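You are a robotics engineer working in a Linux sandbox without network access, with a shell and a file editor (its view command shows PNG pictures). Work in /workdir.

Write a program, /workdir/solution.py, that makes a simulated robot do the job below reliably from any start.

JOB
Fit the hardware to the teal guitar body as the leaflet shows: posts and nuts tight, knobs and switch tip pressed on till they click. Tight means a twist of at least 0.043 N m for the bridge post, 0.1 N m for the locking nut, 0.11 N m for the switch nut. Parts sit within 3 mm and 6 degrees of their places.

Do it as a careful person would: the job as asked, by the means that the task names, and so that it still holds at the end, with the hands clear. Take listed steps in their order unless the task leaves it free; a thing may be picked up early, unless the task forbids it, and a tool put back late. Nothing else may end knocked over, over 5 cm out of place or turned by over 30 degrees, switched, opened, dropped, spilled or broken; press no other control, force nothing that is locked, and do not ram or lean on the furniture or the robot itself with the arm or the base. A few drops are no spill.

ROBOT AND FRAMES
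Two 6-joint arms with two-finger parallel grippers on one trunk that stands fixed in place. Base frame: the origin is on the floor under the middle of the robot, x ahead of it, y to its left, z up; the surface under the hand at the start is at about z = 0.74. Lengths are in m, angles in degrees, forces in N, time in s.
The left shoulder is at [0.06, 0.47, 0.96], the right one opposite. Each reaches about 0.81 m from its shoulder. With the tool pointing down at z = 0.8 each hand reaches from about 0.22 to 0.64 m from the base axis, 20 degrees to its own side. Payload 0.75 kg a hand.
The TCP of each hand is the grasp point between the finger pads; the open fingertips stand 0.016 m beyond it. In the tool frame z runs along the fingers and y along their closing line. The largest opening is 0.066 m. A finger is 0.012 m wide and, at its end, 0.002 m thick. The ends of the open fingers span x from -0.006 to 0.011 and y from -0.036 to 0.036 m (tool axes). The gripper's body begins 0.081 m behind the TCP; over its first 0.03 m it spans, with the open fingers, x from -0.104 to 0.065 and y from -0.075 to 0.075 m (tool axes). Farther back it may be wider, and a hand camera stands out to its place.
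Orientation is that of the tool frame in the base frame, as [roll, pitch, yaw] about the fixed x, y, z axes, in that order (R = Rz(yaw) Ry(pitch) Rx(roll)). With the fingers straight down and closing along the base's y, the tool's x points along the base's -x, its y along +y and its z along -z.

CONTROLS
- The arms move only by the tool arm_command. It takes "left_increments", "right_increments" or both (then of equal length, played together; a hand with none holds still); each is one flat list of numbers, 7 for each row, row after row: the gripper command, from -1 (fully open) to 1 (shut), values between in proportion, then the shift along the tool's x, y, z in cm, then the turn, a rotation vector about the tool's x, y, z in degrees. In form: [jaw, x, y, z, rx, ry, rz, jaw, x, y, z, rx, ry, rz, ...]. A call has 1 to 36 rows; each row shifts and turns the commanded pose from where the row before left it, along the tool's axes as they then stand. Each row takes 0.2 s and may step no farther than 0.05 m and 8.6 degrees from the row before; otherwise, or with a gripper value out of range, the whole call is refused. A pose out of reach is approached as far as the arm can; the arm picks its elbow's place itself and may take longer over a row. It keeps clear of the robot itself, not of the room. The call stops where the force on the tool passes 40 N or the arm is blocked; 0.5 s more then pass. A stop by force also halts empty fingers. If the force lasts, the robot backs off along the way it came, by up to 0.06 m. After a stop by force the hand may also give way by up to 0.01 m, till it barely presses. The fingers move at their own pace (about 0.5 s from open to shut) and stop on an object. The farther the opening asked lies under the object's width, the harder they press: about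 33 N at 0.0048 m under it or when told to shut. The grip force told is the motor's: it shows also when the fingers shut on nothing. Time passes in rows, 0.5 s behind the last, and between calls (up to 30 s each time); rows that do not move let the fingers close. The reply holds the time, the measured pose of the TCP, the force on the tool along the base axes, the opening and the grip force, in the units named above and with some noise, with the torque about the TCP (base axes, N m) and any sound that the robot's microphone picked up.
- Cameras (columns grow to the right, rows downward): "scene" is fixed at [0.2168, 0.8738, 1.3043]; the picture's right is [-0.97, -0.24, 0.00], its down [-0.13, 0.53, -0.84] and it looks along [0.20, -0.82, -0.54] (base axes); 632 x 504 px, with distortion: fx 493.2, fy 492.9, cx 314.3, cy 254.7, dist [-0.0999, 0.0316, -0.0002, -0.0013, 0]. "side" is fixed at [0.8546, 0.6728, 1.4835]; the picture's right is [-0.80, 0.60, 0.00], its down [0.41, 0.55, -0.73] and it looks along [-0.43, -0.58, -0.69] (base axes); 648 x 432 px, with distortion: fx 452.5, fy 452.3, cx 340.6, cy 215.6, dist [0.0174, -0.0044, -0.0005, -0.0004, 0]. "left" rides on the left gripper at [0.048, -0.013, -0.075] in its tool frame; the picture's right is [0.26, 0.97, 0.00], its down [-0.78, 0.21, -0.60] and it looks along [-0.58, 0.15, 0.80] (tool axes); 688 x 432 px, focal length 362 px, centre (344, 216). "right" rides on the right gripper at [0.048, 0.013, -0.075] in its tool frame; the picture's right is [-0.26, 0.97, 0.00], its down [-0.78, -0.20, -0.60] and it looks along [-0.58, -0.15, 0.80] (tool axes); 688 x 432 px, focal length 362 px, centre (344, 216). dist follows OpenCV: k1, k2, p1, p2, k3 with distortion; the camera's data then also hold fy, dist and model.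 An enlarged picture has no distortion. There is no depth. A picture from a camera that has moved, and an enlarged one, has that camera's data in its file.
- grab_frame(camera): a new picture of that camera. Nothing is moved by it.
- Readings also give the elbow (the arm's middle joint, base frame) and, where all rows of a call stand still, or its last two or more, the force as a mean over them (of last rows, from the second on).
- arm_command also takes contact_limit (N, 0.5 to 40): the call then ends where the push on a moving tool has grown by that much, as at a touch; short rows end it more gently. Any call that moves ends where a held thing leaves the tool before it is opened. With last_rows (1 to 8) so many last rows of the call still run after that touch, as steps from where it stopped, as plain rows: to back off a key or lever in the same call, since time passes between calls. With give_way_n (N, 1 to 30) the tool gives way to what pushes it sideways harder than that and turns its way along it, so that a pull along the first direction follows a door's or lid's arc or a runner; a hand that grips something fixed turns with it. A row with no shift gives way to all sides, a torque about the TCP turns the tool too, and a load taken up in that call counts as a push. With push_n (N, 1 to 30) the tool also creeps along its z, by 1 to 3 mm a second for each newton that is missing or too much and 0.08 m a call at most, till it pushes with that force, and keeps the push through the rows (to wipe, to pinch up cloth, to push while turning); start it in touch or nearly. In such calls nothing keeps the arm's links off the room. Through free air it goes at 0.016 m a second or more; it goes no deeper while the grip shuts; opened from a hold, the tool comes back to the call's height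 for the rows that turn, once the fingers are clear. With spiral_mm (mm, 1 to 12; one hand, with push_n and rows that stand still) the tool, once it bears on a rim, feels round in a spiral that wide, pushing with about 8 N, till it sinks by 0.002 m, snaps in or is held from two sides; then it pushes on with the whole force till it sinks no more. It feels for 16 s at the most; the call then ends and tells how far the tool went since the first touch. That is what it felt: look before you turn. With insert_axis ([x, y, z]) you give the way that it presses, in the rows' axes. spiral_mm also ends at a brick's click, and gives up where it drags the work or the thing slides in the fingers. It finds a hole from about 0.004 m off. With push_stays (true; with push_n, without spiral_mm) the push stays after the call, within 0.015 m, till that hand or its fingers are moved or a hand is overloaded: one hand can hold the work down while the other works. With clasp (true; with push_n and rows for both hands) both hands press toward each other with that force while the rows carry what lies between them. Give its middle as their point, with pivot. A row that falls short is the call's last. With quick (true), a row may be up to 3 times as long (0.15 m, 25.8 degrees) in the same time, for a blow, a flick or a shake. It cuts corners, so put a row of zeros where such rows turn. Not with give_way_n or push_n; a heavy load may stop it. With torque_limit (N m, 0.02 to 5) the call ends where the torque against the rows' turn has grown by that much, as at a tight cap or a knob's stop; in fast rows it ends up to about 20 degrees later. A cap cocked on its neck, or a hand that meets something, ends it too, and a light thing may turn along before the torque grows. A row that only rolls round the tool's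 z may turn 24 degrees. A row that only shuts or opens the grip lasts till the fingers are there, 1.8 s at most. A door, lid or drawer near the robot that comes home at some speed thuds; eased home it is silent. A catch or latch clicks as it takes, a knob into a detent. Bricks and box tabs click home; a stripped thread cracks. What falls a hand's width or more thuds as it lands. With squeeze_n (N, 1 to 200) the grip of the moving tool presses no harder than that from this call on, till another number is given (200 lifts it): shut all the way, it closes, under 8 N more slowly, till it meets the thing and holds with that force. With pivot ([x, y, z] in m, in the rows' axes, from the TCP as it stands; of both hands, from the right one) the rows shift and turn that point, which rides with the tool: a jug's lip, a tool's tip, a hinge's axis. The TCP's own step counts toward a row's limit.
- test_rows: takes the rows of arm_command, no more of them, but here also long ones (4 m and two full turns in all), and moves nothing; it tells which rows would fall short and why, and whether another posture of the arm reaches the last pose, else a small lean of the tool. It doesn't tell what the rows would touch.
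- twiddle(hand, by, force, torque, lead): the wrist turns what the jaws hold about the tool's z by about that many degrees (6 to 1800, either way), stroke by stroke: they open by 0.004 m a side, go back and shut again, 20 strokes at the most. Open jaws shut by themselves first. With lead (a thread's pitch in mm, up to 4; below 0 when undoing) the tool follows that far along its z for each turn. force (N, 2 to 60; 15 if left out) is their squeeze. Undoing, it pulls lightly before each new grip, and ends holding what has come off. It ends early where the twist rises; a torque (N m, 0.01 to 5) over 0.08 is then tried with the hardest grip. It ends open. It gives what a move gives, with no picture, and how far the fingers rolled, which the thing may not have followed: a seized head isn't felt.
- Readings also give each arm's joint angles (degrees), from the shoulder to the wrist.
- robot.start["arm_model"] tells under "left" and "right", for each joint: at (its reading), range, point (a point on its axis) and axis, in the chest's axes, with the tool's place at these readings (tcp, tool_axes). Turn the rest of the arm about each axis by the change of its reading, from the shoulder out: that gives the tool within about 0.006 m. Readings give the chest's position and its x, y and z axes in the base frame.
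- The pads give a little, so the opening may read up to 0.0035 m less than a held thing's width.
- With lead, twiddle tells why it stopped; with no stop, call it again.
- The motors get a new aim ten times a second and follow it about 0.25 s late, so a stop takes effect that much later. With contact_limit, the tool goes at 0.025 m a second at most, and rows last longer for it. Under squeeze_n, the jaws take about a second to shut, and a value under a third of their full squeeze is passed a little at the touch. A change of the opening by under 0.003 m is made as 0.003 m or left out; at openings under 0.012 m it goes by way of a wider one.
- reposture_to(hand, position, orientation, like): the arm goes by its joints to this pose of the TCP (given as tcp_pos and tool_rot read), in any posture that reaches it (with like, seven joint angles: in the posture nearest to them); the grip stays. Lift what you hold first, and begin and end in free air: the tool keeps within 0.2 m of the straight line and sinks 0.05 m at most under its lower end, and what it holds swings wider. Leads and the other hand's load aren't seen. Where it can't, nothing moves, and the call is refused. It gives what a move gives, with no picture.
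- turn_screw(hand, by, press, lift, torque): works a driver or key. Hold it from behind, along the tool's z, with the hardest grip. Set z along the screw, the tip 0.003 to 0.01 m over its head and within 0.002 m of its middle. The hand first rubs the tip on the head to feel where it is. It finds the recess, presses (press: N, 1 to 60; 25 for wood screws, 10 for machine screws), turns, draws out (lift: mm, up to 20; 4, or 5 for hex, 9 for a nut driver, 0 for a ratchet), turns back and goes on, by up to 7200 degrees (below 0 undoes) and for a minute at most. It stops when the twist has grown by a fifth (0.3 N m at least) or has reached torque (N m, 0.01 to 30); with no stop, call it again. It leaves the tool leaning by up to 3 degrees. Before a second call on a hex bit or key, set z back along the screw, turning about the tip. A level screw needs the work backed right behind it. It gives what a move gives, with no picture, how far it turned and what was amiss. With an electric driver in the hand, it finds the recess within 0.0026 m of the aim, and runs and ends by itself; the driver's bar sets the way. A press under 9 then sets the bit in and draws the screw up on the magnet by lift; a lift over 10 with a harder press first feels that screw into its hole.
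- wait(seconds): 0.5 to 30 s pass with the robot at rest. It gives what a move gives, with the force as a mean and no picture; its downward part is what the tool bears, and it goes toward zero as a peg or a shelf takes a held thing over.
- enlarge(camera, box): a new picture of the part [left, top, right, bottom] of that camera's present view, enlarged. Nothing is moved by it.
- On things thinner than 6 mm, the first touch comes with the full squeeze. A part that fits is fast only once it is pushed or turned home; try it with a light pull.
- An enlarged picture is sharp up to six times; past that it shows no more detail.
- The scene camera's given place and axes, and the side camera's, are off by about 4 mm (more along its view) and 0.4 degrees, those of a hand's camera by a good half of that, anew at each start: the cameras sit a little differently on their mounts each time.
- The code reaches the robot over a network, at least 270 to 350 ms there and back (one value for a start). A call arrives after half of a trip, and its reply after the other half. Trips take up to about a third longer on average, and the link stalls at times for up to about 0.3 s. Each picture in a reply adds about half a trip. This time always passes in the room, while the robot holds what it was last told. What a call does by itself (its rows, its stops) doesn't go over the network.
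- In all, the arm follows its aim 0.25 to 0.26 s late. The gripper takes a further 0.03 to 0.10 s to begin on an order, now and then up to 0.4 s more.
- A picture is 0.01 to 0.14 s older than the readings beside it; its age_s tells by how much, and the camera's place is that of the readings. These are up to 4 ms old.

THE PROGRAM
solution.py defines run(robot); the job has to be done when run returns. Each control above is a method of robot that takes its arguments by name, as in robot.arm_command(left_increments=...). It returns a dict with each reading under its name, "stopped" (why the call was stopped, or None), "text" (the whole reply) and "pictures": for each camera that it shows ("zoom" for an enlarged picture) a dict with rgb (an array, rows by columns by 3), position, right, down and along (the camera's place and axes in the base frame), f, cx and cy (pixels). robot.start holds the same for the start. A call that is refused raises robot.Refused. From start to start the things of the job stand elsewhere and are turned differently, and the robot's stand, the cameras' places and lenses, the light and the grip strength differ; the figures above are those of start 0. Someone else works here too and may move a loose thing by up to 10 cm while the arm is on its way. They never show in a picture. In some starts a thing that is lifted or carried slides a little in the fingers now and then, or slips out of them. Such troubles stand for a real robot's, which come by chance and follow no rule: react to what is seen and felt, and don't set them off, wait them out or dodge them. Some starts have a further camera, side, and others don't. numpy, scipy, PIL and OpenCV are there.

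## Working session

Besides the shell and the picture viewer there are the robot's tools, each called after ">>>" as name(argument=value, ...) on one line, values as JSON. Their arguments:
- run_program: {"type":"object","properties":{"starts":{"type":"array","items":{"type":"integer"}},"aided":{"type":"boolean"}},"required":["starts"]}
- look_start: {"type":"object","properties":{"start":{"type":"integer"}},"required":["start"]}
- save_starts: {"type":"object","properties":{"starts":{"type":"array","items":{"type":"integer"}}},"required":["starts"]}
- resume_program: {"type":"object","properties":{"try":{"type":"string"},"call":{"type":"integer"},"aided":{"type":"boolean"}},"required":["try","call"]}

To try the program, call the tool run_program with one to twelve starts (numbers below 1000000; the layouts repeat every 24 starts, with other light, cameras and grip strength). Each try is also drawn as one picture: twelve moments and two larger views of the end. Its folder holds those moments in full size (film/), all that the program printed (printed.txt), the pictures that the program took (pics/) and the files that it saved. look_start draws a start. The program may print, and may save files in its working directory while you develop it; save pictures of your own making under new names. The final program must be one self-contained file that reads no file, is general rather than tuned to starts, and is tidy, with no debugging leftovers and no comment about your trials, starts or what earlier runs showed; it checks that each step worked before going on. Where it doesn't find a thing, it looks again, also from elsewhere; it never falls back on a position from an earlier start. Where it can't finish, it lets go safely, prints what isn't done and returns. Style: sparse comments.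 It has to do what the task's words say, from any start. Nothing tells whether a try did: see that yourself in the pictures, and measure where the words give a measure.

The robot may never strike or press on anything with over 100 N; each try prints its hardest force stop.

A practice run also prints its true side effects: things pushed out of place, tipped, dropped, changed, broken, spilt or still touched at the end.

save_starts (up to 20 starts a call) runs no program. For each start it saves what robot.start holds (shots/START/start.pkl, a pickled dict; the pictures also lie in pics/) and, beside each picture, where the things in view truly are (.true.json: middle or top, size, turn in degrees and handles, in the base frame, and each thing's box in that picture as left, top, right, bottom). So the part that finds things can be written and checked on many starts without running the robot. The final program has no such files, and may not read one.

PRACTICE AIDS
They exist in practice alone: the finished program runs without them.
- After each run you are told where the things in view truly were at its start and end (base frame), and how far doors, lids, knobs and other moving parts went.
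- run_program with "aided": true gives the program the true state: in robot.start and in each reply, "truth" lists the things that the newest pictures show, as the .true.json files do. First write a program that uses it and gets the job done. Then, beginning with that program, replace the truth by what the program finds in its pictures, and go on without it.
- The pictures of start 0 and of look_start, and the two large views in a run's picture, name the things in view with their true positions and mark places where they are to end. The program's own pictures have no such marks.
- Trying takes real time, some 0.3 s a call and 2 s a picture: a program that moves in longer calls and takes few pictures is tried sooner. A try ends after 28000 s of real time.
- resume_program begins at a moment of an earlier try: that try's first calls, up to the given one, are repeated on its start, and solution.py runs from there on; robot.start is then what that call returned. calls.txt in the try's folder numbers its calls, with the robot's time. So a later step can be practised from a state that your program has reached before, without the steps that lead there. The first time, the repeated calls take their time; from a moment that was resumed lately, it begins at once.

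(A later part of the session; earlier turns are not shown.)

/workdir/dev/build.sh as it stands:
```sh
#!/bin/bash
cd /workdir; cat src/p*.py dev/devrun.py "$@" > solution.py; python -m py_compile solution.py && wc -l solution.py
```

```bash
cd /workdir; cat /tmp/v.py; cat dev/x3.py; cat dev/mk.py; cat dev/off.py
```

```text
exec(open('/workdir/dev/off.py').read())
def attitudes(kind, grain):
    shape=kind.shape; out=[]
    if kind.round:
        step=min(22.5,deg(2.6*grain/shape.radius)*1.3)
        for tilt in np.linspace(0,180/len(kind.sides),1+round(180/len(kind.sides)/step)):
            out+=[about(2,a)@about(1,rad(tilt)) for a in np.linspace(0,2*np.pi,1+int(360/step*np.sin(rad(tilt))),endpoint=False)]
    else:
        step=2.2*grain/shape.radius; n=4*round(np.pi/2/(2.6*grain/max(kind.width/2,.012))/1)
        for pitch in np.arange(-5,6)*step*1.5:
            for roll in np.arange(n)*2*np.pi/n:
                out+=[about(2,a)@about(1,pitch)@about(0,roll) for a in np.arange(0,2*np.pi/kind.turns,step)]
    return np.array(out)
def volume(world,pictures,X,reach,cell,heights,mode=0):
    chart=Chart(0,cell,X[:2]-reach,X[:2]+reach)
    cells=world.chart.index(chart.point(np.dstack(np.indices(chart.shape))))
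    known=cv2.dilate(heights,disc(1+cell/MM))[cells]; under=cv2.erode(heights,disc(3))[cells]
    rough=known-under>1.2*MM
    plain=~rough&(known<world.floor[cells]+MM)
    levels=np.arange(max(under.min(),world.table),min(known.max(),world.body.p[2]+.02)+.03,1.5*cell)
    V=np.zeros((8,len(levels),*chart.shape),np.float32)
    for i,chart.z in enumerate(levels):
        T=chart.gather(pictures).tensor
        for k,a in enumerate(np.arange(8)*np.pi/8):
            nx,ny=np.cos(a),np.sin(a)
            across=T[...,0]*nx*nx+2*T[...,1]*nx*ny+T[...,2]*ny*ny; along=T[...,0]+T[...,2]-across
            V[k,i]=np.maximum(across-2*along,0) if mode==0 else edge_strength(T,nx,ny)
        V[:,i]-=cv2.blur(V[:,i].mean(0),(9,9))
        V[:,i]*=plain|(chart.z>known+cell)
        V[:,i]-=.3*(chart.z<under-2*cell)
    return chart,levels,V
def rummage(world,kind,pictures,X,reach,mode=0,bias=.05):
    shape=kind.shape; cell=np.clip(shape.radius/16,MM,3*MM); t=time.time()
    heights=world.obstacles().close
    chart,levels,V=volume(world,pictures,X,reach,cell,cv2.erode(heights,disc(1)),mode); t1=time.time()-t
    pad=int(norm(shape.corners-UP*shape.height/2,axis=1).max()/cell)+2
    V=np.pad(np.int16((V-bias)*100),((0,0),(pad,pad),(pad,pad),(pad,pad)),constant_values=-10); nz,(nx,ny)=len(levels),chart.shape
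    best=np.full((nz,nx,ny),-9999,np.int16); which=np.zeros(best.shape,np.int32); A=attitudes(kind,cell)
    for j,R in enumerate(A):
        points,tangents=shape.edges(R[2]*.25,3*cell); points,tangents=(points-UP*shape.height/2)@R.T,tangents@R.T
        total=np.zeros(best.shape,np.int16); ok=abs(tangents[:,2])<.8
        for k,(x,y,z) in zip(np.round(-bearing(tangents[ok])/22.5).astype(int)%8,np.round(points[ok]/cell/(1,1,1.5)).astype(int)+pad):
            total+=V[k,z:z+nz,x:x+nx,y:y+ny]
        m=total>best; which[m]=j; np.maximum(best,total,out=best)
    from scipy.ndimage import maximum_filter
    found=np.argwhere(best==maximum_filter(best,3)); found=found[np.argsort(-best[tuple(found.T)])][:30]
    out=[]
    for z,x,y in found:
        chart.z=levels[z]; R=A[which[z,x,y]]; out.append((best[z,x,y],Pose(chart.point((x,y))-R[:,2]*shape.height/2,R)))
    print('cell %.1f'%(cell/MM),V.shape,len(A),'%.1f+%.1fs'%(t1,time.time()-t-t1))
    return out
CASES=[('029_start30',696,TAILPIECES,(713,750),(0.438,-0.239,0.750)),('029_start44',600,TAILPIECES,(692,720),(0.475,0.029,0.799)),
 ('029_start26',1210,WASHERS,(1222,1262),(0.406,0.038,0.796)),('029_start25',1318,SWITCH_NUTS,(1375,1412),(.573,-.1245,.800)),('029_start29',1631,KNOBS,(1631,1720),(0.335,0.413,0.753))]
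def case(i):
    run,call,kind,cs,X=CASES[i]; w=world_of(run,call); X=np.array(X)
    P=[p for p in shots('/workdir/runs/'+run,['search']) if cs[0]<=p.call<=cs[1]]
    if kind is not KNOBS: [p for p in w.parts if p.kind is kind][0].pose=None
    return w,kind,P,X
if __name__=='__main__':
  for i in map(int,sys.argv[2:]):
    w,kind,P,X=case(i); print(CASES[i][0],kind.name,len(P),sum(p.sees(X) for p in P))
    P=[p for p in P if norm(p.pose.p-X)<.45]
    out=rummage(w,kind,P,X+(.02,-.02,0),.08+kind.shape.radius,int(sys.argv[1]))
    for s,pose in out[:8]:
        mid=pose@(UP*kind.shape.height/2); V=best_views(P,mid,6)
        p2,m,sh=fit(V,kind.shape,pose,any_way(3*MM,10),(2.5,1.8,1.2,.8,.6,.4)[2*kind.round:],1.5*MM,mid)
        print('  ',s,(mid-X)/MM,'tilt %.0f'%angle_between(pose.axis,UP),'->',(p2@(UP*kind.shape.height/2)-X)/MM,'tilt %.0f yaw %.0f match %.2f'%(angle_between(p2.axis,UP),bearing(p2.R[:,0]),m))

def fingerprint(start):
    return tuple(np.round(start['pictures']['scene']['position'], 3).tolist())
def shape_name(s):
    if isinstance(s, Above): return (shape_name(s.shape), s.z / MM)
    return next((k for k, v in globals().items() if v is s), None)
TAG = ['']
def brief(r):
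    if isinstance(r, Pose): return 'P%s tilt %.1f yaw %.1f' % (np.round(r.p / MM, 1), angle_between(r.axis, UP), bearing(r.R[:, 0]))
    if isinstance(r, Place): return 'Place(%s)' % brief(r.pose)
    if isinstance(r, Arm): return r.side
    if isinstance(r, (tuple, list)): return '(' + ', '.join(brief(x) for x in r) + ')'
    if isinstance(r, np.ndarray) and r.ndim: return str(np.round(r / MM, 2))
    if isinstance(r, (float, np.floating)): return '%.4g' % r
    return str(r)
def trace(name, extra=None):
    f = globals()[name]
    def g(*a, **k):
        TAG.append(name); t = NOW[0]
        try:
            r = f(*a, **k)
            say('  ' * (len(TAG) - 2) + name, '%.0fs' % (NOW[0] - t), '' if r is None else brief(r), extra(*a) if extra else '')
            return r
        except Trouble as e:
            say('  ' * (len(TAG) - 2) + name, 'TROUBLE', e); raise
        finally: TAG.pop()
    globals()[name] = g
def instrument():
    look, fit0, nudge = Arm.look, fit, Arm.nudge
    def look2(self, *a, **k):
        p = look(self, *a, **k); p.idx = len(SHOTS); keep(TAG[-1], p, fits=[]); return p
    Arm.look = look2
    def fit2(pictures, shape, *a, **k):
        r = fit0(pictures, shape, *a, **k)
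        if len(pictures) == 1 and hasattr(pictures[0], 'idx'):
            SHOTS[pictures[0].idx]['fits'].append((shape_name(shape), r[0].p, r[0].R, r[1], r[2], a[0].p, a[0].R))
        return r
    globals()['fit'] = fit2
    def nudge2(self, point, shift, *a, **k):
        p = self.tool() @ point; r = nudge(self, point, shift, *a, **k)
        say('          nudge', shift / MM, 'got', (self.tool() @ point - p) / MM, 'strain', self.strain() / MM, 'F', self.force); return r
    Arm.nudge = nudge2
    rev = revolve
    def revolve2(arm, tool, axis, angles, rise=0., push=0.):
        rev(arm, tool, axis, angles, rise, push)
        if rise <= 0: say('          revolve %.0f..%.0f' % (angles[0], angles[-1]), 'lag', deg(arm.aim - arm.q), 'tq %.3f' % arm.torque[2], arm.force, 'open %.1f sq %.0f' % (arm.opening / MM, arm.squeeze), 'at', (arm.tool() @ PAD - axis) / MM)
    globals()['revolve'] = revolve2
    bear0 = bear
    def bear2(arm, point, R, force):
        p = arm.tool() @ point; bear0(arm, point, R, force)
        say('          bear %.1f' % force, 'got', (arm.tool() @ point - p) / MM, 'z %.1f' % ((arm.tool() @ point)[2] / MM), 'turn', deg(rotvec(arm.tool().R @ R.T)), 'F', arm.force, 'lead', deg(arm.aim - arm.q))
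    globals()['bear'] = bear2
    hand = lambda arm: 'q%s open %.1f sq %.0f' % (np.round(deg(arm.q)), arm.opening / MM, arm.squeeze)
    trace('spot', lambda arm, part, *a: 's%d was %s' % (len(SHOTS) - 1, brief(part.pose)))
    trace('check_load', lambda arm: 's%d grip %s axis %s %s' % (len(SHOTS) - 1, (arm.held.grip.p - PAD) / MM, arm.held.grip.axis, hand(arm)))
    trace('aim_by', lambda *a: 's%d' % (len(SHOTS) - 1))
    trace('home', lambda arm, point, goal, *a: 'miss %s' % ((goal - arm.tool() @ point) / MM))
    trace('set_yaw', lambda arm, pose, *a: 'miss %s turn %s' % ((pose.p - arm.tool().p) / MM, deg(rotvec(pose.R @ arm.tool().R.T))))
    trace('travel', lambda arm, *a: arm.side + ' ' + hand(arm))
    trace('plan_take', lambda w, part, *a: part.kind.name)
    trace('follow_body', lambda w, arm: brief(w.body))
    for n in 'settle plan_place stir lift_off lay_down confirm hunt sink put press start_thread pick set_down fit_part recover search examine best_stroke screw let_go'.split(): trace(n)
def park(world):
    for arm in world.bot.arms: travel(arm, PARK, world.obstacles())
def main(robot):
    bot = Bot(robot); key = fingerprint(robot.start); n, tasks = TASKS.get(key, (-1, ['ALL']))
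    if n in STATES:
        world = load_state(bot, base64.b64decode(STATES[n]))
        if 'resume' in tasks:
            for arm, jaw, aim, bias in zip(bot.arms, *[world.saved[k] for k in ('jaw', 'aim', 'bias')]): arm.jaw, arm.aim, arm.bias = jaw, aim, bias
        else:
            for arm in bot.arms: arm.reset(); arm.move([PARK])
    else:
        world = survey(bot); open('state.bin', 'wb').write(save_state(world))
        for p in world.parts: say(p.kind.name, None if p.pose is None else (p.middle() / MM, round(angle_between(p.pose.axis, UP))))
    instrument(); rng = np.random.default_rng(0); t0 = NOW[0]
    call0 = Bot.call
    def limited(self, name, **kw):
        if NOW[0] > LIMIT: raise TimeoutError
        return call0(self, name, **kw)
    Bot.call = limited
    if 'SHIFT' in tasks:
        true = world.body; say('body', brief(true))
        for arm, d, a in ((bot.left, (0.012, -0.008, 0), 2), (bot.right, (-0.015, 0.005, 0), -4)):
            world.build(true.turned(about(2, rad(a)), true.p) + d, world.mat); follow_body(world, arm)
        world.build(true, world.mat); world.body_checked = False
    for step, (kind, seat) in enumerate(seats(world)):
        name = [k for k, v in globals().items() if v is kind][0]
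        if tasks.count(name) or 'ALL' in tasks:
            if name in tasks: tasks.remove(name)
            say('=====', name)
            try: fit_part(world, step, rng)
            except Trouble as e: say('GAVE UP', e); break
            open('state_%d.bin' % NOW[1], 'wb').write(save_state(world)); dump()
    withdraw(world)
    import resource; r = resource.getrusage(resource.RUSAGE_SELF); say('USAGE', r.ru_maxrss // 1024, 'MB', round(r.ru_utime + r.ru_stime), 's')
# usage: mk.py LIMIT driver.py 7:POSTS,POSTS 16:KNOBS ...
import sys,pickle,base64,os,subprocess,numpy as np
T={};S={}
for a in sys.argv[3:]:
    n,t=a.split(':')[:2]; n=int(n); st=pickle.load(open('/workdir/shots/%d/start.pkl'%n,'rb'))
    T[tuple(np.round(st['pictures']['scene']['position'],3).tolist())]=(n,t.split(','))
    f=a.split(':')[2] if a.count(':')>1 else '/workdir/states/%d.bin'%n
    if os.path.exists(f): S[n]=base64.b64encode(open(f,'rb').read()).decode()
open('/tmp/tasks.py','w').write('\nLIMIT=%s\nTASKS=%r\nSTATES=%r\n'%(sys.argv[1],T,S))
subprocess.run(['/workdir/dev/build.sh','dev/state.py',*sys.argv[2].split(','),'/tmp/tasks.py'])
import sys,pickle,glob,cv2,time,numpy as np
np.set_printoptions(precision=2,suppress=True,linewidth=200)
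for f in sorted(glob.glob('/workdir/src/p*.py')): exec(compile(open(f).read(),f,'exec'))
class Fake: pass
def fakebot(n):
    r=Fake(); r.start=pickle.load(open(f'/workdir/shots/{n}/start.pkl','rb')); return Bot(r)
def shots(run,only=None):
    out=[]
    for i,s in enumerate(pickle.load(open(run+'/shots.pkl','rb'))):
        if only and not any(o in s['name'] for o in only): continue
        f=glob.glob('%s/s%03d_*'%(run,i))[0]
        p=Picture(cv2.imread(f)[:,:,::-1].copy(),s['f'],s['c'],Pose(s['p'],s['R'])); p.i=i
        p.__dict__.update({k:v for k,v in s.items() if k not in('p','R','tool')})
        if 'tool' in s:
            p.tool=Pose(*s['tool']); p.fingers=s.get('fingers') or [(p.pose.inv@p.tool)@c for c in finger_hulls(p.opening)]
        out.append(p)
    return out
def draw(pic,shape=None,pose=None,im=None,col=(0,255,0),step=.6e-3,text=None):
    if im is None: im=np.ascontiguousarray(pic.rgb[:,:,::-1]).astype(np.uint8)
    if shape is not None:
        for u in outline_in(pic,shape,pose,step)[1]:
            if abs(u).max()<3000: cv2.circle(im,(int(u[0]*16),int(u[1]*16)),14,col,-1,cv2.LINE_AA,4)
    if text: cv2.putText(im,text,(125,20),0,.6,(0,255,255),2)
    return im
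def grid(ims,cols,s=1,crop=0,out='/workdir/pics/t.png'):
    ims=[i[:,crop:i.shape[1]-crop] for i in ims]
    if s!=1: ims=[cv2.resize(i,None,fx=s,fy=s,interpolation=cv2.INTER_AREA) for i in ims]
    h=max(i.shape[0] for i in ims); w=max(i.shape[1] for i in ims)
    ims=[np.pad(i,((0,h-i.shape[0]),(0,w-i.shape[1]),(0,0))) for i in ims]
    while len(ims)%cols: ims.append(ims[0]*0)
    cv2.imwrite(out,np.vstack([np.hstack(ims[i:i+cols]) for i in range(0,len(ims),cols)]))
def rect(pic,O,a,b,ea,eb,k=16,step=2):
    xs=np.arange(-ea,ea,1/k); ys=np.arange(eb[1],eb[0],-1/k)
    P=O+xs[None,:,None]*a/1000+ys[:,None,None]*b/1000
    im=cv2.remap(pic.rgb[:,:,::-1],pic.project(P).astype(np.float32),None,cv2.INTER_LINEAR); g=im.copy()
    for x in range(-int(ea//step)*step,int(ea)+1,step):
        u=int((x+ea)*k); cv2.line(g,(u,0),(u,len(ys)),(0,255,0) if x%(5*step) else (0,0,255)); cv2.putText(im,str(x),(u-5,10),0,.33,(255,255,0))
    for y in range(-int(-eb[0]//step)*step,int(eb[1])+1,step):
        v=int((eb[1]-y)*k); cv2.line(g,(0,v),(len(xs),v),(0,255,0) if y%(5*step) else (0,0,255)); cv2.putText(im,str(y),(0,v+3),0,.33,(255,255,0))
    im=cv2.addWeighted(im,.8,g,.2,0); cv2.putText(im,getattr(pic,'name',''),(30,len(ys)-5),0,.5,(0,255,255)); return im
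def tri(pics,uvs):
    A=np.zeros((3,3));b=np.zeros(3)
    for p,uv in zip(pics,uvs):
        d=unit(p.ray(uv)); M=np.eye(3)-np.outer(d,d); A+=M;b+=M@p.pose.p
    return np.linalg.solve(A,b)
def side(pic,O,ea=12,eb=(-6,20),**k):
    d=unit((O-pic.pose.p)*[1,1,0]); return rect(pic,np.array(O),np.cross(d,UP),UP,ea,eb,**k)
def survey_of(run,n=None,only=['wide']):
    n=int(run.split('start')[-1]) if n is None else n
    b=fakebot(n%24); P=shots(run,only)
    for p in P: p.arm=b.left if p.side=='left' else b.right; p.arm.place_picture(p)
    return b,P
def calibrated(run):
    b,P=survey_of(run)
    for a,c in zip(b.arms,pickle.load(open(run+'/cal.pkl','rb'))[0]): a.offset,a.mount=c[:6],c[6:]
    for p in P: p.arm.place_picture(p)
    return b,P
def mosaic(P,z,cell=.001,slant=45,**k):
    ch=Chart(z,cell,**k); A=np.array([np.where(ch.shown(p,slant)[...,None]>0,ch.warp(p,p.rgb),np.nan) for p in P],np.float16)
    import warnings; warnings.simplefilter('ignore')
    out=np.zeros(A.shape[1:],np.uint8)
    for i in range(0,len(out),50): out[i:i+50]=np.nan_to_num(np.nanmedian(A[:,i:i+50].astype(np.float32),0))
    return ch,out
def topview(ch,im,step=.05):
    im=np.ascontiguousarray(im[::-1,::-1,::-1]); H,W=im.shape[:2]
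    for x in np.arange(.0,1,step):
        r=int(H-1-(x-ch.low[0])/ch.cell); cv2.line(im,(0,r),(12,r),(0,255,0)); cv2.putText(im,'%.2f'%x,(14,r+4),0,.4,(0,255,0))
    for y in np.arange(-.8,.8,step):
        c=int(W-1-(y-ch.low[1])/ch.cell); cv2.line(im,(c,0),(c,12),(0,255,0)); cv2.putText(im,'%.2f'%y,(c-14,24),0,.35,(0,255,0))
    return im
import json
def truth(n):
    T={}
    for f in glob.glob('/workdir/shots/%d/pics/*.true.json'%(n%24)):
        for t in json.load(open(f))['things']: T[t['name'],tuple(t['centre'])]=t
    return list(T.values())
def known(n):
    run='runs/013_start%d'%n; b,P=calibrated(run); c=pickle.load(open(run+'/cal.pkl','rb')); return b,P,Pose(*c[1]),Pose(*c[2])
def surveyed(run,only=None):
    n=int(run.split('start')[-1]); b=fakebot(n%24); c=pickle.load(open(run+'/cal.pkl','rb'))
    for a,v in zip(b.arms,c[0]): a.offset,a.mount=v[:6],v[6:]
    P=shots(run,only)
    for p in P: p.arm=b.left if p.side=='left' else b.right; p.arm.place_picture(p)
    return b,P,Pose(*c[1]),Pose(*c[2]),c
def finely(run,use=None):
    b,P,G,M,c=surveyed(run); S=[];Q=[]
    for p in P:
        if p.name.startswith('mark') and int(p.name[4:])<17:
            k=int(p.name[4:]); t=int(k>=13); s=sighting(p,*(FIXTURES+MAT_MARKS)[k],(G,M)[t])
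            if s: S.append((t,*s)); Q.append(p)
    (G,M),miss=calibrate_finely(b.arms,Q,S,(G,M),c[3]); print('miss',miss/MM,len(S))
    for p in P: p.arm.place_picture(p)
    return b,P,G,M,c,S,Q
def plan_view(P,pose,z,x=(-200,200),y=(-280,200),k=2,n=5):
    xs=np.arange(*x,1/k); ys=np.arange(y[1],y[0],-1/k); X=pose@(np.dstack([*np.meshgrid(xs,ys),np.full((len(ys),len(xs)),z)])*MM)
    A=[];W=[]
    for p in P:
        uv=p.project(X).astype(np.float32); ok=cv2.remap(p.free(),uv,None,cv2.INTER_NEAREST)>0
        if ok.any(): A.append(cv2.remap(p.rgb[:,:,::-1],uv,None,cv2.INTER_LINEAR)); W.append((ok*unit(p.pose.p-X)[...,2]).astype(np.float32))
    A=np.array(A); o=np.argsort(-np.array(W),0)[:n]
    im=np.median(np.take_along_axis(A,o[...,None],0),0); im=np.uint8(np.clip(255*(im/255)**.6,0,255)).copy()
    for v in range(x[0],x[1],20): u=int((v-x[0])*k); cv2.line(im,(u,0),(u,8),(0,255,0)); cv2.putText(im,str(v),(u-12,20),0,.33,(0,255,0))
    for v in range(y[0],y[1],20): u=int((y[1]-v)*k); cv2.line(im,(0,u),(8,u),(0,255,0)); cv2.putText(im,str(v),(10,u+4),0,.33,(0,255,0))
    return im
KINDS={k.name:k for k in (POSTS,SPACERS,NUTS,KNOBS,TIPS,WASHERS,SWITCH_NUTS,TAILPIECES,BRIDGES,PICKUPS,RINGS,GUARDS)}
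exec(open('/workdir/dev/state.py').read())
def world_of(run,call=None):
    run='/workdir/runs/'+run; n=int(run.split('start')[-1]); b=fakebot(n%24)
    return load_state(b,open(run+('/state_%d.bin'%call if call else '/state.bin'),'rb').read())
def log_of(run): return pickle.load(open('/workdir/runs/'+run+'/log.pkl','rb'))
def truth_at(L,call,name=''):
    return [(t['name'],t['centre'],t['size'],t['yaw'],t['tilt']) for t in L[call-1]['r'].get('truth',[]) if name in t['name']]
```

```bash
cd /workdir; cat dev/state.py dev/build.sh; ls dev; ls runs | tail -30; cat dev/dry.py | head -80; cat dev/lg.sh; cat dev/truthworld.py
```

```text
import base64, zlib
def save_state(w):
    P = lambda p: None if p is None else (p.p, p.R)
    arms = w.bot.arms
    return zlib.compress(pickle.dumps(dict(cal=[np.r_[a.offset, a.mount] for a in arms], body=P(w.body), mat=P(w.mat), hull=w.hull, front=w.front, stand=P(w.stand),
        parts=[(p.kind.name, P(p.pose), P(p.grip), P(p.last), p.fitted, p.moved) for p in w.parts], more=[(p.pinch, p.width, p.askew, p.turned) for p in w.parts], held=[w.parts.index(a.held) if a.held else None for a in arms], jaw=[a.jaw for a in arms], aim=[a.aim for a in arms], bias=[a.bias for a in arms])))
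def load_state(bot, blob):
    d = pickle.loads(zlib.decompress(blob)); P = lambda p: Pose(*p) if isinstance(p, tuple) else None
    kinds = {k.name: k for k in globals().values() if isinstance(k, Kind)}
    w = World.__new__(World); w.body_checked = False; w.bot, w.chart, w.hull, w.front, w.parts = bot, Chart(0, MM), d['hull'], d['front'], []
    for name, pose, grip, last, fitted, moved in d['parts']:
        p = Part(kinds[name], P(pose)); p.grip, p.last, p.fitted, p.moved = P(grip), P(last), fitted, moved; w.parts.append(p)
    for p, m in zip(w.parts, d.get('more', ())): p.pinch, p.width, p.askew, p.turned = m
    w.stand = P(d['stand']) if 'stand' in d else [p.pose for p in w.parts if p.kind is GUARDS][0]
    for a, c, h in zip(bot.arms, d['cal'], d['held']): a.offset, a.mount, a.held = c[:6], c[6:], None if h is None else w.parts[h]
    w.build(P(d['body']), P(d['mat'])); w.saved = d
    return w
#!/bin/bash
cd /workdir; cat src/p*.py dev/devrun.py "$@" > solution.py; python -m py_compile solution.py && wc -l solution.py
ba.py
base0.py
build.sh
core.py
crude.py
devrun.py
dry.py
e1.py
e2.py
e3.py
e4.py
fiterr.py
kin.py
l.py
lg.sh
mk.py
mont.py
off.py
ortho.py
ov.py
picks.py
plantest.py
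shape.py
state.py
sub.py
tr.py
truthworld.py
x1.py
x2.py
x3.py
x4.py
024_start4
024_start7
024_start9
025_start16
025_start18
025_start4
025_start7
025_start9
026_start16
026_start4
026_start7
026_start9
027_start16
027_start9
028_start1
028_start10
028_start12
028_start17
028_start18
028_start19
028_start20
029_start24
029_start25
029_start26
029_start27
029_start29
029_start30
029_start32
029_start36
029_start44
# kinematic dry run of solution.py: dry.py START
import sys,os,pickle,numpy as np
os.makedirs('/tmp/dry%s'%sys.argv[1],exist_ok=True); os.chdir('/tmp/dry%s'%sys.argv[1])
exec(compile(open('/workdir/solution.py').read(),'/workdir/solution.py','exec'))
class Robot:
    class Refused(Exception): pass
    def __init__(s,n):
        s.start=pickle.load(open('/workdir/shots/%d/start.pkl'%n,'rb')); s.t=0; s.b=Bot(s); s.open={'left':.066,'right':.066}
        s.cmd={a.side:a.forward(a.q) for a in s.b.arms}
    def settle(s,a):
        aim=a.inverse(s.cmd[a.side]); d,u=a.lags(a.q); a.q=aim-np.clip(aim-a.q,d,u)
    def reply(s,stopped=None,text=''):
        r=dict(clock=s.t,stopped=stopped,text=text)
        for a in s.b.arms:
            P=a.forward(a.q); k=a.side+'_'
            r.update({k+'joint angles':np.insert(deg(a.q),2,0),k+'tool_rot':Rotation.from_matrix(P.R).as_euler('xyz',degrees=True),k+'tcp_pos':P.p,k+'opening':s.open[a.side],k+'grip_force':0,k+'contact_force':[0,0,0],k+'torque':[0,0,.25 if CUR[0] and (CUR[0].turned or 0)>1650 else .05]})
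        return r
    def arm_command(s,**k):
        for a in s.b.arms:
            for row in np.reshape(k.get(a.side+'_increments',[]),(-1,7)):
                s.cmd[a.side]=s.cmd[a.side]@Pose(row[1:4]/100,turn(rad(row[4:]))); s.settle(a); s.t+=.2
                s.open[a.side]=(1-row[0])/2*.066 or CUR[0].width
        s.t+=.9; return s.reply('torque' if 'torque_limit' in k and np.random.rand()<.3 else None,'heard: snap' if CUR[0] and CUR[0].kind in (KNOBS,TIPS) and np.random.rand()<.3 else '')
    def reposture_to(s,hand,position,orientation,like):
        s.cmd[hand]=Pose(position,Rotation.from_euler('xyz',orientation,degrees=True).as_matrix()); s.settle(getattr(s.b,hand)); s.t+=1.2; return s.reply()
    def pic(s,camera):
        a=getattr(s.b,camera); P=a.forward(a.q)@a.lens; s.t+=.55
        return dict(rgb=np.random.randint(100,110,(432,688,3)).astype(np.uint8),position=P.p,right=P.R[:,0],down=P.R[:,1],along=P.R[:,2],f=1000,cx=344,cy=216)
    def grab_frame(s,camera): return dict(pictures={camera:s.pic(camera)})
    def enlarge(s,camera,box): return dict(pictures={'zoom':s.pic(camera)})
CUR=[None]; plan0=plan_take; fit00=fit; TQ=[0]
def plan_take(w,part,*a): CUR[0]=part; return plan0(w,part,*a)
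def fit(p,shape,pose,*a,**k): fit00(p,shape,pose,*a,**k); return pose,.8,1.
def slide(p,shape,pose,*a): return 1,pose
st0=start_thread
def start_thread(w,arm,*a): st0(w,arm,*a); return 90
run(Robot(int(sys.argv[1])))
#!/bin/bash
# lg.sh RUN from to  (call numbers)
awk -v a=$2 -v b=$3 '{n=substr($1,2)+0} n>=a && n<=b' /workdir/runs/$1/out.txt | grep -v "${4:-stops so far: [0-9]*$\|nudge\|revolve\|travel\|let_go\| sink\| put \| pick \|set_down\|set_yaw}" | sed 's/ turn \[[^]]*\] F/ F/; s/ lead \[.*//; s/  */ /g; s/tilt /t/g; s/yaw /y/g' | cut -c1-200
exec(open('/workdir/dev/off.py').read()); exec(open('/workdir/dev/state.py').read())
import json
def truth(n):
    seen={}
    for f in glob.glob('/workdir/shots/%d/pics/*.true.json'%n):
        t=json.load(open(f)); t=t if isinstance(t,list) else t.get('things',t)
        for x in t: seen[(x['name'],tuple(x.get('centre',x.get('top',[]))))]=x
    return list(seen.values())
def truthworld(n):
    b=fakebot(n); T=truth(n); w=World.__new__(World); w.body_checked=False; w.bot,w.chart,w.parts,w.stand=b,Chart(0,MM),[],None
    W=np.array([x for x in T if x['name']=='switch washer'][0]['centre'])
    w.hull=np.zeros(Chart(0,4*MM).shape,np.float32); w.front=W[0]-.19
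    K={'bridge':BRIDGES,'tailpiece':TAILPIECES,'covered pickup':PICKUPS,'pickup ring':RINGS,'finger guard':GUARDS}
    for x in T:
        if x['name'] in K:
            k=K[x['name']]; w.parts.append(Part(k,Pose((*x['centre'][:2],x['foot_top_z'][0]),about(2,rad(x['yaw']+90*(k is not GUARDS))))))
            if k is GUARDS: w.stand=w.parts[-1].pose
    w.build(Pose((W[0]+.005,W[1]-.24,.789)),Pose((W[0],W[1],.75)))
    return w
def hold_brief(stance,hand,width):
    t=stance@hand; y=hand.R[:,1]
    return 'lean%.0f roll%.0f skew%.0f w%.1f at%s'%(angle_between(t.axis,-UP),deg(np.arcsin(y[2])),wrap(2*(bearing(y)-90))/2,width/MM,np.round(hand@PAD/MM))
def simulate(w,part,seat,rng,verbose=False):
    out=[]
    for hop in range(4):
        t=time.time(); take=plan_take(w,part,seat,rng,0); t1=time.time()-t
        if not take: out.append('NO PLAN'); break
        arm,stance,hand,width=take; arm.q=arm.solve(stance@hand); part.grip,part.width,arm.held,part.pose=hand.inv.turned(about(1,rad(rng.normal()*1.5)),PAD)+rng.normal(size=3)*(1.2,0,.9)*MM,width,part,None
        place=plan_place(w,arm,seat,rng); arm.held=None
        out.append('%s %s room%.0f -> %s %.0f+%.0fs'%(arm.side[0],hold_brief(stance,hand,width),arm.room(arm.q),'NO PLACE' if place is None else 'SEAT' if place is seat else np.round(place.pose.p/MM),t1,time.time()-t-t1))
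        if place is None: break
        cost=rate_place(arm,w.obstacles(),part.kind,place,part.hold())[:,0]; part.pose=stances(part.kind,place.pose)[cost.argmin()]
        if place is seat: out[-1]+=' lean%.0f'%angle_between((part.pose@hand).axis,-UP); break
    part.pose=seat.pose; part.fitted=True
    return out
if __name__=='__main__':
  rng=np.random.default_rng(0)
  for n in map(int,sys.argv[1:]):
    w=truthworld(n); b=w.bot
    for kind,seat in seats(w):
        parts=[p for p in w.parts if p.kind is kind and not p.fitted]
        if not parts: continue
        part=parts[0]; r=(part.pose.p-b.right.shoulder)*(1,1,0)
        where='%s d%.3f ang%.0f'%(kind.name,norm(r),abs(wrap(2*(bearing(part.pose.R[:,0])-bearing(r)))/2))
        out=simulate(w,part,seat,rng)
        if norm(r)>.66 or len(out)>2 or 'SEAT' not in out[-1]: print(n,where,' | '.join(out),flush=True)
```

```bash
cd /workdir; for r in runs/029_start*; do echo "== $r"; grep "=====\|TROUBLE\|GAVE\|USAGE" $r/out.txt | cut -c1-140 | awk '{printf "%s | ", $0} END {print ""}' | sed 's/  */ /g' | cut -c1-1500; done
```

```text
== runs/029_start24
[208 334s] ===== POSTS | [394 681s] ===== POSTS | [538 990s] ===== SPACERS | [547 1012s] pick TROUBLE the fingers missed the spacer | [732 1344s] search TROUBLE the spacer is nowhere to be seen | [797 1458s] ===== SPACERS | [1027 1880s] search TROUBLE the spacer is nowhere to be seen | [1111 2055s] fit_part TROUBLE the spacer is not fitted | [1111 2055s] GAVE UP the spacer is not fitted | [1112 2060s] USAGE 342 MB 149 s | 
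== runs/029_start25
[207 342s] ===== POSTS | [384 697s] ===== POSTS | [541 1022s] ===== SPACERS | [568 1068s] ===== SPACERS | [598 1118s] ===== TAILPIECES | [657 1234s] ===== NUTS | [771 1480s] ===== NUTS | [793 1519s] aim_by TROUBLE the place does not show where it should be | [793 1519s] put TROUBLE the place does not show where it should be | [793 1519s] set_down TROUBLE the place does not show where it should be | [891 1746s] ===== BRIDGES | [946 1841s] ===== PICKUPS | [986 1908s] ===== PICKUPS | [1016 1958s] ===== RINGS | [1058 2031s] travel TROUBLE the arm was stopped on its way | [1058 2031s] aim_by TROUBLE the arm was stopped on its way | [1058 2031s] put TROUBLE the arm was stopped on its way | [1058 2031s] set_down TROUBLE the arm was stopped on its way | [1064 2040s] put TROUBLE the pickup ring has shifted in the fingers | [1064 2040s] set_down TROUBLE the pickup ring has shifted in the fingers | [1175 2221s] ===== RINGS | [1179 2230s] pick TROUBLE the pickup ring is not where it was | [1232 2322s] ===== GUARDS | [1264 2372s] ===== WASHERS | [1318 2467s] ===== SWITCH_NUTS | [1375 2565s] travel TROUBLE the arm was stopped on its way | [1375 2565s] aim_by TROUBLE the arm was stopped on its way | [1375 2565s] put TROUBLE the arm was stopped on its way | [1375 2565s] set_down TROUBLE the arm was stopped on its way | [1617 2986s] search TROUBLE the switch nut is nowhere to be seen | [1724 3202s] pick TROUBLE the fingers missed the switch nut | [2012 3789s] search TROUBLE the switch nut is 
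== runs/029_start26
[269 522s] ===== POSTS | [423 825s] ===== POSTS | [636 1252s] ===== SPACERS | [669 1302s] ===== SPACERS | [699 1356s] ===== TAILPIECES | [754 1448s] ===== NUTS | [775 1488s] aim_by TROUBLE the place does not show where it should be | [775 1488s] put TROUBLE the place does not show where it should be | [775 1488s] set_down TROUBLE the place does not show where it should be | [853 1659s] home TROUBLE the hand did not get there | [853 1659s] screw TROUBLE the hand did not get there | [904 1757s] ===== NUTS | [996 1977s] ===== BRIDGES | [1052 2070s] ===== PICKUPS | [1089 2132s] ===== PICKUPS | [1117 2181s] ===== RINGS | [1152 2241s] ===== RINGS | [1178 2282s] ===== GUARDS | [1210 2330s] ===== WASHERS | [1222 2356s] travel TROUBLE the arm was stopped on its way | [1222 2356s] aim_by TROUBLE the arm was stopped on its way | [1222 2356s] put TROUBLE the arm was stopped on its way | [1222 2356s] set_down TROUBLE the arm was stopped on its way | [1469 2847s] search TROUBLE the switch washer is nowhere to be seen | [1712 3356s] search TROUBLE the switch washer is nowhere to be seen | [1948 3815s] search TROUBLE the switch washer is nowhere to be seen | [2410 4810s] search TROUBLE the switch washer is nowhere to be seen | 
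== runs/029_start27
[209 327s] ===== POSTS | [371 646s] ===== POSTS | [486 906s] ===== SPACERS | [515 949s] ===== SPACERS | [555 1014s] ===== TAILPIECES | [620 1117s] ===== NUTS | [719 1344s] ===== NUTS | [740 1379s] aim_by TROUBLE the place does not show where it should be | [740 1379s] put TROUBLE the place does not show where it should be | [740 1379s] set_down TROUBLE the place does not show where it should be | [825 1576s] ===== BRIDGES | [893 1685s] ===== PICKUPS | [941 1761s] ===== PICKUPS | [967 1803s] ===== RINGS | [998 1855s] ===== RINGS | [1029 1901s] ===== GUARDS | [1067 1957s] ===== WASHERS | [1122 2054s] ===== SWITCH_NUTS | [1321 2442s] ===== KNOBS | [1350 2485s] ===== KNOBS | [1378 2529s] ===== KNOBS | [1409 2574s] ===== KNOBS | [1439 2617s] ===== TIPS | [1493 2717s] USAGE 338 MB 149 s | 
== runs/029_start29
[254 453s] ===== POSTS | [454 822s] ===== POSTS | [617 1131s] ===== SPACERS | [652 1182s] ===== SPACERS | [688 1234s] ===== TAILPIECES | [813 1464s] ===== NUTS | [1000 1819s] ===== NUTS | [1043 1895s] aim_by TROUBLE the place does not show where it should be | [1043 1895s] put TROUBLE the place does not show where it should be | [1043 1895s] set_down TROUBLE the place does not show where it should be | [1147 2130s] ===== BRIDGES | [1181 2181s] ===== PICKUPS | [1207 2222s] ===== PICKUPS | [1239 2272s] ===== RINGS | [1270 2324s] ===== RINGS | [1290 2365s] aim_by TROUBLE the place does not show where it should be | [1290 2365s] put TROUBLE the place does not show where it should be | [1290 2365s] set_down TROUBLE the place does not show where it should be | [1311 2400s] ===== GUARDS | [1337 2440s] ===== WASHERS | [1394 2542s] ===== SWITCH_NUTS | [1532 2854s] ===== KNOBS | [1570 2911s] ===== KNOBS | [1599 2954s] ===== KNOBS | [1631 3001s] ===== KNOBS | [1786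 3298s] search TROUBLE the knob is nowhere to be seen | [1933 3575s] search TROUBLE the knob is nowhere to be seen | [2078 3824s] search TROUBLE the knob is nowhere to be seen | [2221 4082s] search TROUBLE the knob is nowhere to be seen | [2365 4330s] search TROUBLE the knob is nowhere to be seen | [2513 4595s] search TROUBLE the knob is nowhere to be seen | [2659 4853s] search TROUBLE the knob is nowhere to be seen | [2806 5123s] search TROUBLE the knob is nowhere to be seen | 
== runs/029_start30
[268 494s] ===== POSTS | [478 883s] ===== POSTS | [626 1176s] ===== SPACERS | [659 1224s] ===== SPACERS | [696 1278s] ===== TAILPIECES | [713 1313s] travel TROUBLE the arm was stopped on its way | [713 1313s] aim_by TROUBLE the arm was stopped on its way | [713 1313s] put TROUBLE the arm was stopped on its way | [713 1313s] set_down TROUBLE the arm was stopped on its way | [891 1640s] search TROUBLE the tailpiece is nowhere to be seen | [992 1825s] search TROUBLE the tailpiece is nowhere to be seen | [1091 2024s] search TROUBLE the tailpiece is nowhere to be seen | [1127 2118s] pick TROUBLE the fingers missed the tailpiece | [1156 2181s] pick TROUBLE the fingers missed the tailpiece | [1202 2282s] pick TROUBLE the fingers missed the tailpiece | [1298 2450s] search TROUBLE the tailpiece is nowhere to be seen | [1404 2662s] search TROUBLE the tailpiece is nowhere to be seen | [1488 2821s] search TROUBLE the tailpiece is nowhere to be seen | [1488 2821s] fit_part TROUBLE the tailpiece is not fitted | [1488 2821s] GAVE UP the tailpiece is not fitted | [1488 2821s] USAGE 411 MB 333 s | 
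== runs/029_start32
[282 470s] ===== POSTS | [331 555s] set_down TROUBLE the bridge post did not catch | [348 584s] set_down TROUBLE the bridge post did not catch | [366 611s] set_down TROUBLE the bridge post did not catch | [390 644s] set_down TROUBLE the bridge post did not catch | [413 681s] set_down TROUBLE the bridge post did not catch | [429 709s] set_down TROUBLE the bridge post did not catch | [450 739s] set_down TROUBLE the bridge post did not catch | [466 763s] set_down TROUBLE the bridge post did not catch | [483 789s] set_down TROUBLE the bridge post did not catch | [501 816s] set_down TROUBLE the bridge post did not catch | [518 845s] set_down TROUBLE the bridge post did not catch | [536 875s] set_down TROUBLE the bridge post did not catch | [538 878s] fit_part TROUBLE the bridge post is not fitted | [538 878s] GAVE UP the bridge post is not fitted | [550 900s] USAGE 607 MB 92 s | 
== runs/029_start36
[208 336s] ===== POSTS | [375 689s] ===== POSTS | [378 697s] pick TROUBLE the bridge post is not where it was | [529 1013s] ===== SPACERS | [558 1058s] ===== SPACERS | [584 1105s] ===== TAILPIECES | [645 1206s] ===== NUTS | [738 1426s] ===== NUTS | [845 1662s] ===== BRIDGES | [898 1754s] ===== PICKUPS | [925 1801s] ===== PICKUPS | [958 1857s] ===== RINGS | [1129 2226s] pick TROUBLE the fingers missed the pickup ring | [1590 3225s] fit_part TROUBLE the pickup ring is not fitted | [1590 3225s] GAVE UP the pickup ring is not fitted | [1591 3227s] USAGE 535 MB 345 s | 
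== runs/029_start44
[255 449s] ===== POSTS | [423 770s] ===== POSTS | [539 1018s] ===== SPACERS | [574 1072s] ===== SPACERS | [600 1115s] ===== TAILPIECES | [604 1131s] pick TROUBLE the tailpiece is not where it was | [620 1171s] pick TROUBLE the fingers missed the tailpiece | [637 1214s] pick TROUBLE the fingers missed the tailpiece | [654 1257s] pick TROUBLE the fingers missed the tailpiece | [671 1301s] pick TROUBLE the fingers missed the tailpiece | [692 1353s] travel TROUBLE the arm was stopped on its way | [692 1353s] aim_by TROUBLE the arm was stopped on its way | [692 1353s] put TROUBLE the arm was stopped on its way | [692 1353s] set_down TROUBLE the arm was stopped on its way | [828 1687s] pick TROUBLE the fingers missed the tailpiece | [954 1944s] search TROUBLE the tailpiece is nowhere to be seen | [1044 2122s] search TROUBLE the tailpiece is nowhere to be seen | [1044 2122s] fit_part TROUBLE the tailpiece is not fitted | [1044 2122s] GAVE UP the tailpiece is not fitted | [1044 2122s] USAGE 395 MB 262 s | 
```

```bash
cd /workdir; cat src/p4_calibrate.py; cat dev/devrun.py; cat dev/ov.py
```

```text
# ---------------------------------------------------------------- calibration

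def fingertip_in_camera(arm, pictures):
    """Where the middle of the fingertips lies in the camera's frame, from their outline in many pictures."""
    stack = np.array([cv2.GaussianBlur(p.rgb, (0, 0), 0.7).max(2) for p in pictures])
    high = np.percentile(stack, 80, axis=0).astype(np.float32)
    outline = Picture(np.dstack([np.clip(high, 0, 255)] * 3), pictures[0].f, pictures[0].c, arm.lens)
    level = cv2.threshold(high.astype(np.uint8), 0, 255, cv2.THRESH_OTSU)[0]
    dark = Picture(np.dstack([(high > level) * 100.] * 3), outline.f, outline.c, arm.lens)
    tip, root = blade(0), blade(30)
    edges = [both_fingers(pair, pictures[0].opening) for pair in ([tip[3], root[3]], [tip[0], root[0]], [tip[0], tip[2]])]
    shape = Drawn(*(np.vstack([edge, edge[1] + 1e-6]) / MM for pair in edges for edge in pair))
    ways = freedom(*[('shift', way, 0.004) for way in np.eye(3)], *[('turn', way, 0.3) for way in np.eye(3)])
    pose = fit([dark], shape, Pose(), ways, (4, 3, 2, 1.5, 1, 0.6), pivot=PAD)[0]
    pose, match, _ = fit([outline], shape, pose, ways, (0.5, 0.3, 0.2), pivot=PAD)
    return arm.lens.inv @ (pose @ PAD), match


def keypoints(picture):
    mask = cv2.erode(picture.free(), np.ones((15, 15), np.uint8))
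    sift = cv2.SIFT_create(1000, contrastThreshold=0.015, enable_precise_upscale=True)
    keys, looks = sift.detectAndCompute(cv2.cvtColor(picture.rgb, cv2.COLOR_RGB2GRAY), mask)
    if len(keys) < 20:
        return None
    uv = np.array([k.pt for k in keys])
    return picture.on_level(uv, 0.77), uv, np.sqrt(looks / looks.sum(1, keepdims=True))


def feature_sightings(pictures):
    """Pairs of pictures with the pixels that show the same feature."""
    found = {i: f for i, f in enumerate(map(keypoints, pictures)) if f}
    for i, j in itertools.combinations(found, 2):
        (at, uv, looks), (at2, uv2, looks2) = found[i], found[j]
        alike = looks @ looks2.T * (cdist(at, at2) < 0.1)
        best, gaps = alike.argmax(1), np.sqrt(np.maximum(1 - np.partition(alike, -2, 1)[:, -2:], 0))
        a = np.flatnonzero((gaps[:, 1] < 0.75 * gaps[:, 0]) & (gaps[:, 1] < 0.33) & (alike.argmax(0)[best] == np.arange(len(best))))
        if len(a) >= 12:
            f, c = pictures[i].f, pictures[i].c
            sound = cv2.findEssentialMat((uv[a] - c) / f, (uv2[best[a]] - c) / f, np.eye(3), cv2.RANSAC, 0.999, 0.8 / f)[1]
            if sound is not None and sound.sum() >= 10:
                yield from (((i, j), (uv[k], uv2[best[k]])) for k in a[sound.ravel() > 0][:40])


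LEEWAY = np.r_[rad([0.5, 0.7, 0.7, 2.5, 2.5, 2.5]), [3 * MM] * 3, rad([0.3] * 3)]


def settings(arms):
    return np.concatenate([np.r_[arm.offset, arm.mount] / LEEWAY for arm in arms])


def eyes(arms, pictures, x):
    """Gives the arms the settings x; returns the cameras' poses for these pictures."""
    poses = Pose(np.zeros((len(pictures), 3)), np.zeros((len(pictures), 3, 3)))
    for arm, values in zip(arms, x.reshape(-1, 12) * LEEWAY):
        arm.offset, arm.mount = values[:6], values[6:]
        own = np.array([p.arm is arm for p in pictures])
        found = arm.tool(np.array([p.q for p in pictures])[own]) @ arm.eye()
        poses.p[own], poses.R[own] = found.p, found.R
    return poses


def calibrate_roughly(arms, pictures):
    """Fits joint offsets and camera mounts so that the rays to each feature meet; returns how well they are known."""
    tips = [fingertip_in_camera(arm, [p for p in pictures if p.arm is arm]) for arm in arms]
    source, uv = (np.array(a).swapaxes(0, 1) for a in zip(*feature_sightings(pictures)))
    rays = unit(np.dstack([(uv - pictures[0].c) / pictures[0].f, np.ones(source.shape)]))

    def misses(x):
        poses = eyes(arms, pictures, x)
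        (a, b), (d, e) = poses.p[source], apply(poses.R[source], rays)
        gap = np.sum(np.cross(unit(b - a), d) * e, 1) / norm(np.cross(unit(b - a), d), axis=1)
        fingers = [(arm.eye().inv @ PAD - tip) / (0.15 * MM) * (match > 0.5) for arm, (tip, match) in zip(arms, tips)]
        return gap * pictures[0].f, np.r_[x, np.ravel(fingers)]

    def residual(x):
        gap, prior = misses(x)
        return np.r_[gap * trust / 3, prior]

    x = settings(arms)
    for leeway in (30, 15, 8, 4, 2, 1.5, 1, 1):
        trust = 1 / (1 + (misses(x)[0] / leeway) ** 2) ** 0.75
        r = residual(x)
        J = np.array([residual(x + 1e-3 * way) - r for way in np.eye(len(x))]).T / 1e-3
        x = x - np.linalg.lstsq(J, r, rcond=None)[0]
    eyes(arms, pictures, x)
    for picture in pictures:
        picture.arm.place_picture(picture)
    return x, J.T @ J


def calibrate_on(arms, pictures, things, height, prior, slacks):
    """Refines the calibration together with the level poses of known things, by their edges; returns those poses.

    The things keep their heights relative to the first, which stands at about height."""
    x0, knowledge = prior
    x, poses, n = settings(arms), [pose for shape, pose in things], len(x0)
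    for slack in slacks:
        moved = [eyes(arms, pictures, x + 1e-4 * way) for way in np.eye(n)]
        here = eyes(arms, pictures, x)
        sway = np.stack([np.c_[m.p - here.p, rotvec(m.R @ flip(here.R))] for m in moved], -1) / 1e-4
        blocks = []
        for picture, J in zip(pictures, sway):
            picture.arm.place_picture(picture)
            for k, ((shape, _), pose) in enumerate(zip(things, poses)):
                fine = slack * picture.grain(picture.pose.p + picture.pose.axis * 0.25) ** 0.5 / MM ** 0.5
                found = probe(picture, shape, pose, fine * MM, 1.5 * MM, 0.4)
                if found:
                    X, slope, d, match, _ = found
                    A = np.zeros((len(d), n + 1 + 3 * len(things)))
                    A[:, :n], A[:, n] = -np.c_[slope, np.cross(X - picture.pose.p, slope)] @ J, slope[:, 2] * 0.01
                    A[:, n + 1 + 3 * k:n + 4 + 3 * k] = np.c_[slope[:, :2] * 0.01, np.cross(X - pose.p, slope)[:, 2] * 0.05]
                    blocks.append((A / (fine * MM), d / (fine * MM), match / (4 + len(d) / 10)))
        A, d, match = map(np.concatenate, zip(*blocks))
        H, dx = np.eye(A.shape[1]), np.zeros(A.shape[1])
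        H[:n, :n], H[n, n] = knowledge, 400
        for _ in range(5):
            w = match / (1 + ((d - A @ dx) / 0.6) ** 2)
            dx = np.linalg.solve(A.T * w @ A + H, A.T @ (w * d) - H[:, :n + 1] @ np.r_[x - x0, (poses[0].p[2] - height) / 0.01])
        x = x + dx[:n]
        poses = [pose.turned(about(2, 0.05 * yaw), pose.p) + 0.01 * np.array([u, v, dx[n]])
                 for pose, (u, v, yaw) in zip(poses, dx[n + 1:].reshape(-1, 3))]
    eyes(arms, pictures, x)
    for picture in pictures:
        picture.arm.place_picture(picture)
    return poses


def sighting(picture, shape, at, pose):
    """The ray to a fixture that stands at a known place of a thing, with the point of the thing that it meets."""
    place = pose @ Pose(np.array(at) * MM)
    found, match, shown = fit([picture], shape, slide(picture, shape, place, 0.012)[1], level_freedom(0.005, 0.002))
    if match > 0.5 and shown > 0.6:
        middle = outline_in(picture, shape, found, MM)[0].mean(0)
        return unit(picture.pose.inv @ middle), found.inv @ middle + np.array(at) * MM


def calibrate_finely(arms, pictures, sightings, poses, prior):
    """Refines the calibration and the level poses of things from sightings of (thing, ray, point); returns poses and miss."""
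    x0, knowledge = prior
    things, rays, points = map(np.array, zip(*sightings))
    root = np.linalg.cholesky(0.04 * knowledge + np.eye(24)).T

    def placed(x):
        return [pose.turned(about(2, 0.03 * y[3]), pose.p) + y[:3] * (0.01, 0.01, 0.001) for pose, y in zip(poses, x[24:].reshape(-1, 4))]

    def misses(x):
        X = np.array([pose @ points for pose in placed(x)])[things, np.arange(len(things))]
        return np.cross(eyes(arms, pictures, x[:24]).inv @ X, rays) / (0.3 * MM)

    def residual(x):
        return np.r_[(misses(x) * trust).ravel(), root @ (x[:24] - x0), x[24:]]

    x = np.r_[settings(arms), np.zeros(4 * len(poses))]
    for leeway in (20, 8, 4, 2, 2):
        trust = 1 / (1 + (norm(misses(x), axis=1, keepdims=True) / leeway) ** 2) ** 0.75
        r = residual(x)
        J = np.array([residual(x + 1e-3 * way) - r for way in np.eye(len(x))]).T / 1e-3
        x = x - np.linalg.lstsq(J, r, rcond=None)[0]
    return placed(x), np.median(norm(misses(x), axis=1)) * 0.3 * MM

# ---- dev harness
import pickle, time, traceback
np.set_printoptions(precision=2, suppress=True, linewidth=200)
CAL = {18: ([0.23,0.35,-0.19,0.05,0.00,-2.76,1.92,-0.90,0.45,-0.06,-0.17,0.08],[0.26,0.06,0.08,-1.54,0.74,0.15,5.41,1.06,-2.84,0.08,0.02,0.01])}
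OUT = open('out.txt', 'w')
SHOTS, LOG = [], []
NOW = [0., 0]
def say(*a):
    print('[%d %.0fs]' % (NOW[1], NOW[0]), *a, file=OUT, flush=True)
def setcal(b, n):
    for arm, c in zip(b.arms, CAL[n]):
        arm.offset = rad(c[:6]); arm.mount = np.r_[np.array(c[6:9]) / 1000, rad(c[9:])]
def keep(name, pic, **kw):
    cv2.imwrite('s%03d_%s.jpg' % (len(SHOTS), name), pic.rgb[:, :, ::-1], [cv2.IMWRITE_JPEG_QUALITY, 97])
    SHOTS.append(dict(name=name, p=pic.pose.p, R=pic.pose.R, f=pic.f, c=pic.c, q=pic.q, side=pic.arm.side, opening=pic.opening, tool=(pic.tool.p, pic.tool.R), call=NOW[1], fingers=pic.fingers, **kw))
    return pic
_call = Bot.call
def call(self, name, **kw):
    aims = [a.aim.copy() for a in self.arms]
    r = _call(self, name, **kw)
    NOW[1] += 1
    NOW[0] = r.get('clock', NOW[0])
    LOG.append(dict(name=name, kw=kw, r={k: v for k, v in r.items() if k not in ('pictures',)}, aims=aims, qs=[a.q.copy() for a in self.arms], n=NOW[1]))
    extra = [l for l in r.get('text', '').split('\n') if l and not l.startswith(('clock', 'left_', 'right_', 'chest', 'truth')) and 'joints allow' not in l]
    if extra and name not in ('enlarge', 'grab_frame'): say('   >>', name, ' | '.join(extra)[:400])
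    return r
Bot.call = call
def dump():
    pickle.dump(LOG, open('log.pkl', 'wb')); pickle.dump(SHOTS, open('shots.pkl', 'wb'))
def run(robot):
    try:
        main(robot)
    except Exception:
        say(traceback.format_exc())
    finally:
        dump()
# ov.py RUN cols scale idx...   (idx 'n' raw with r suffix)
exec(open('/workdir/dev/off.py').read())
def shape_of(n): return Above(shape_of(n[0]),n[1]) if isinstance(n,tuple) else globals()[n]
def load_shot(run,i):
    s=pickle.load(open(run+'/shots.pkl','rb'))[i]; f=glob.glob('%s/s%03d_*'%(run,i))[0]
    p=Picture(cv2.imread(f)[:,:,::-1].copy(),s['f'],s['c'],Pose(s['p'],s['R'])); p.__dict__.update({k:v for k,v in s.items() if k not in('p','R','tool')}); p.tool=Pose(*s['tool']); return p
if __name__=='__main__':
    run='/workdir/runs/'+sys.argv[1]; ims=[]
    for a in sys.argv[4:]:
        i=int(a.rstrip('r')); p=load_shot(run,i); im=draw(p); im=np.uint8(255*(im/255)**.7); t=''
        if p.__dict__.get('fits') and not a.endswith('r'):
            f=max(p.fits,key=lambda f:f[3]); t='%.2f %.2f'%(f[3],f[4])
            if f[0]: draw(p,shape_of(f[0]),Pose(f[1],f[2]),im,step=1.2e-3)
            cs,_=cv2.findContours(p.free(),cv2.RETR_LIST,cv2.CHAIN_APPROX_SIMPLE); cv2.drawContours(im,cs,-1,(255,0,255),1)
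        cv2.putText(im,'%d %s %s'%(i,p.name,t),(5,20),0,.7,(0,255,255),2); ims.append(im)
    grid(ims,int(sys.argv[2]),float(sys.argv[3]))
```

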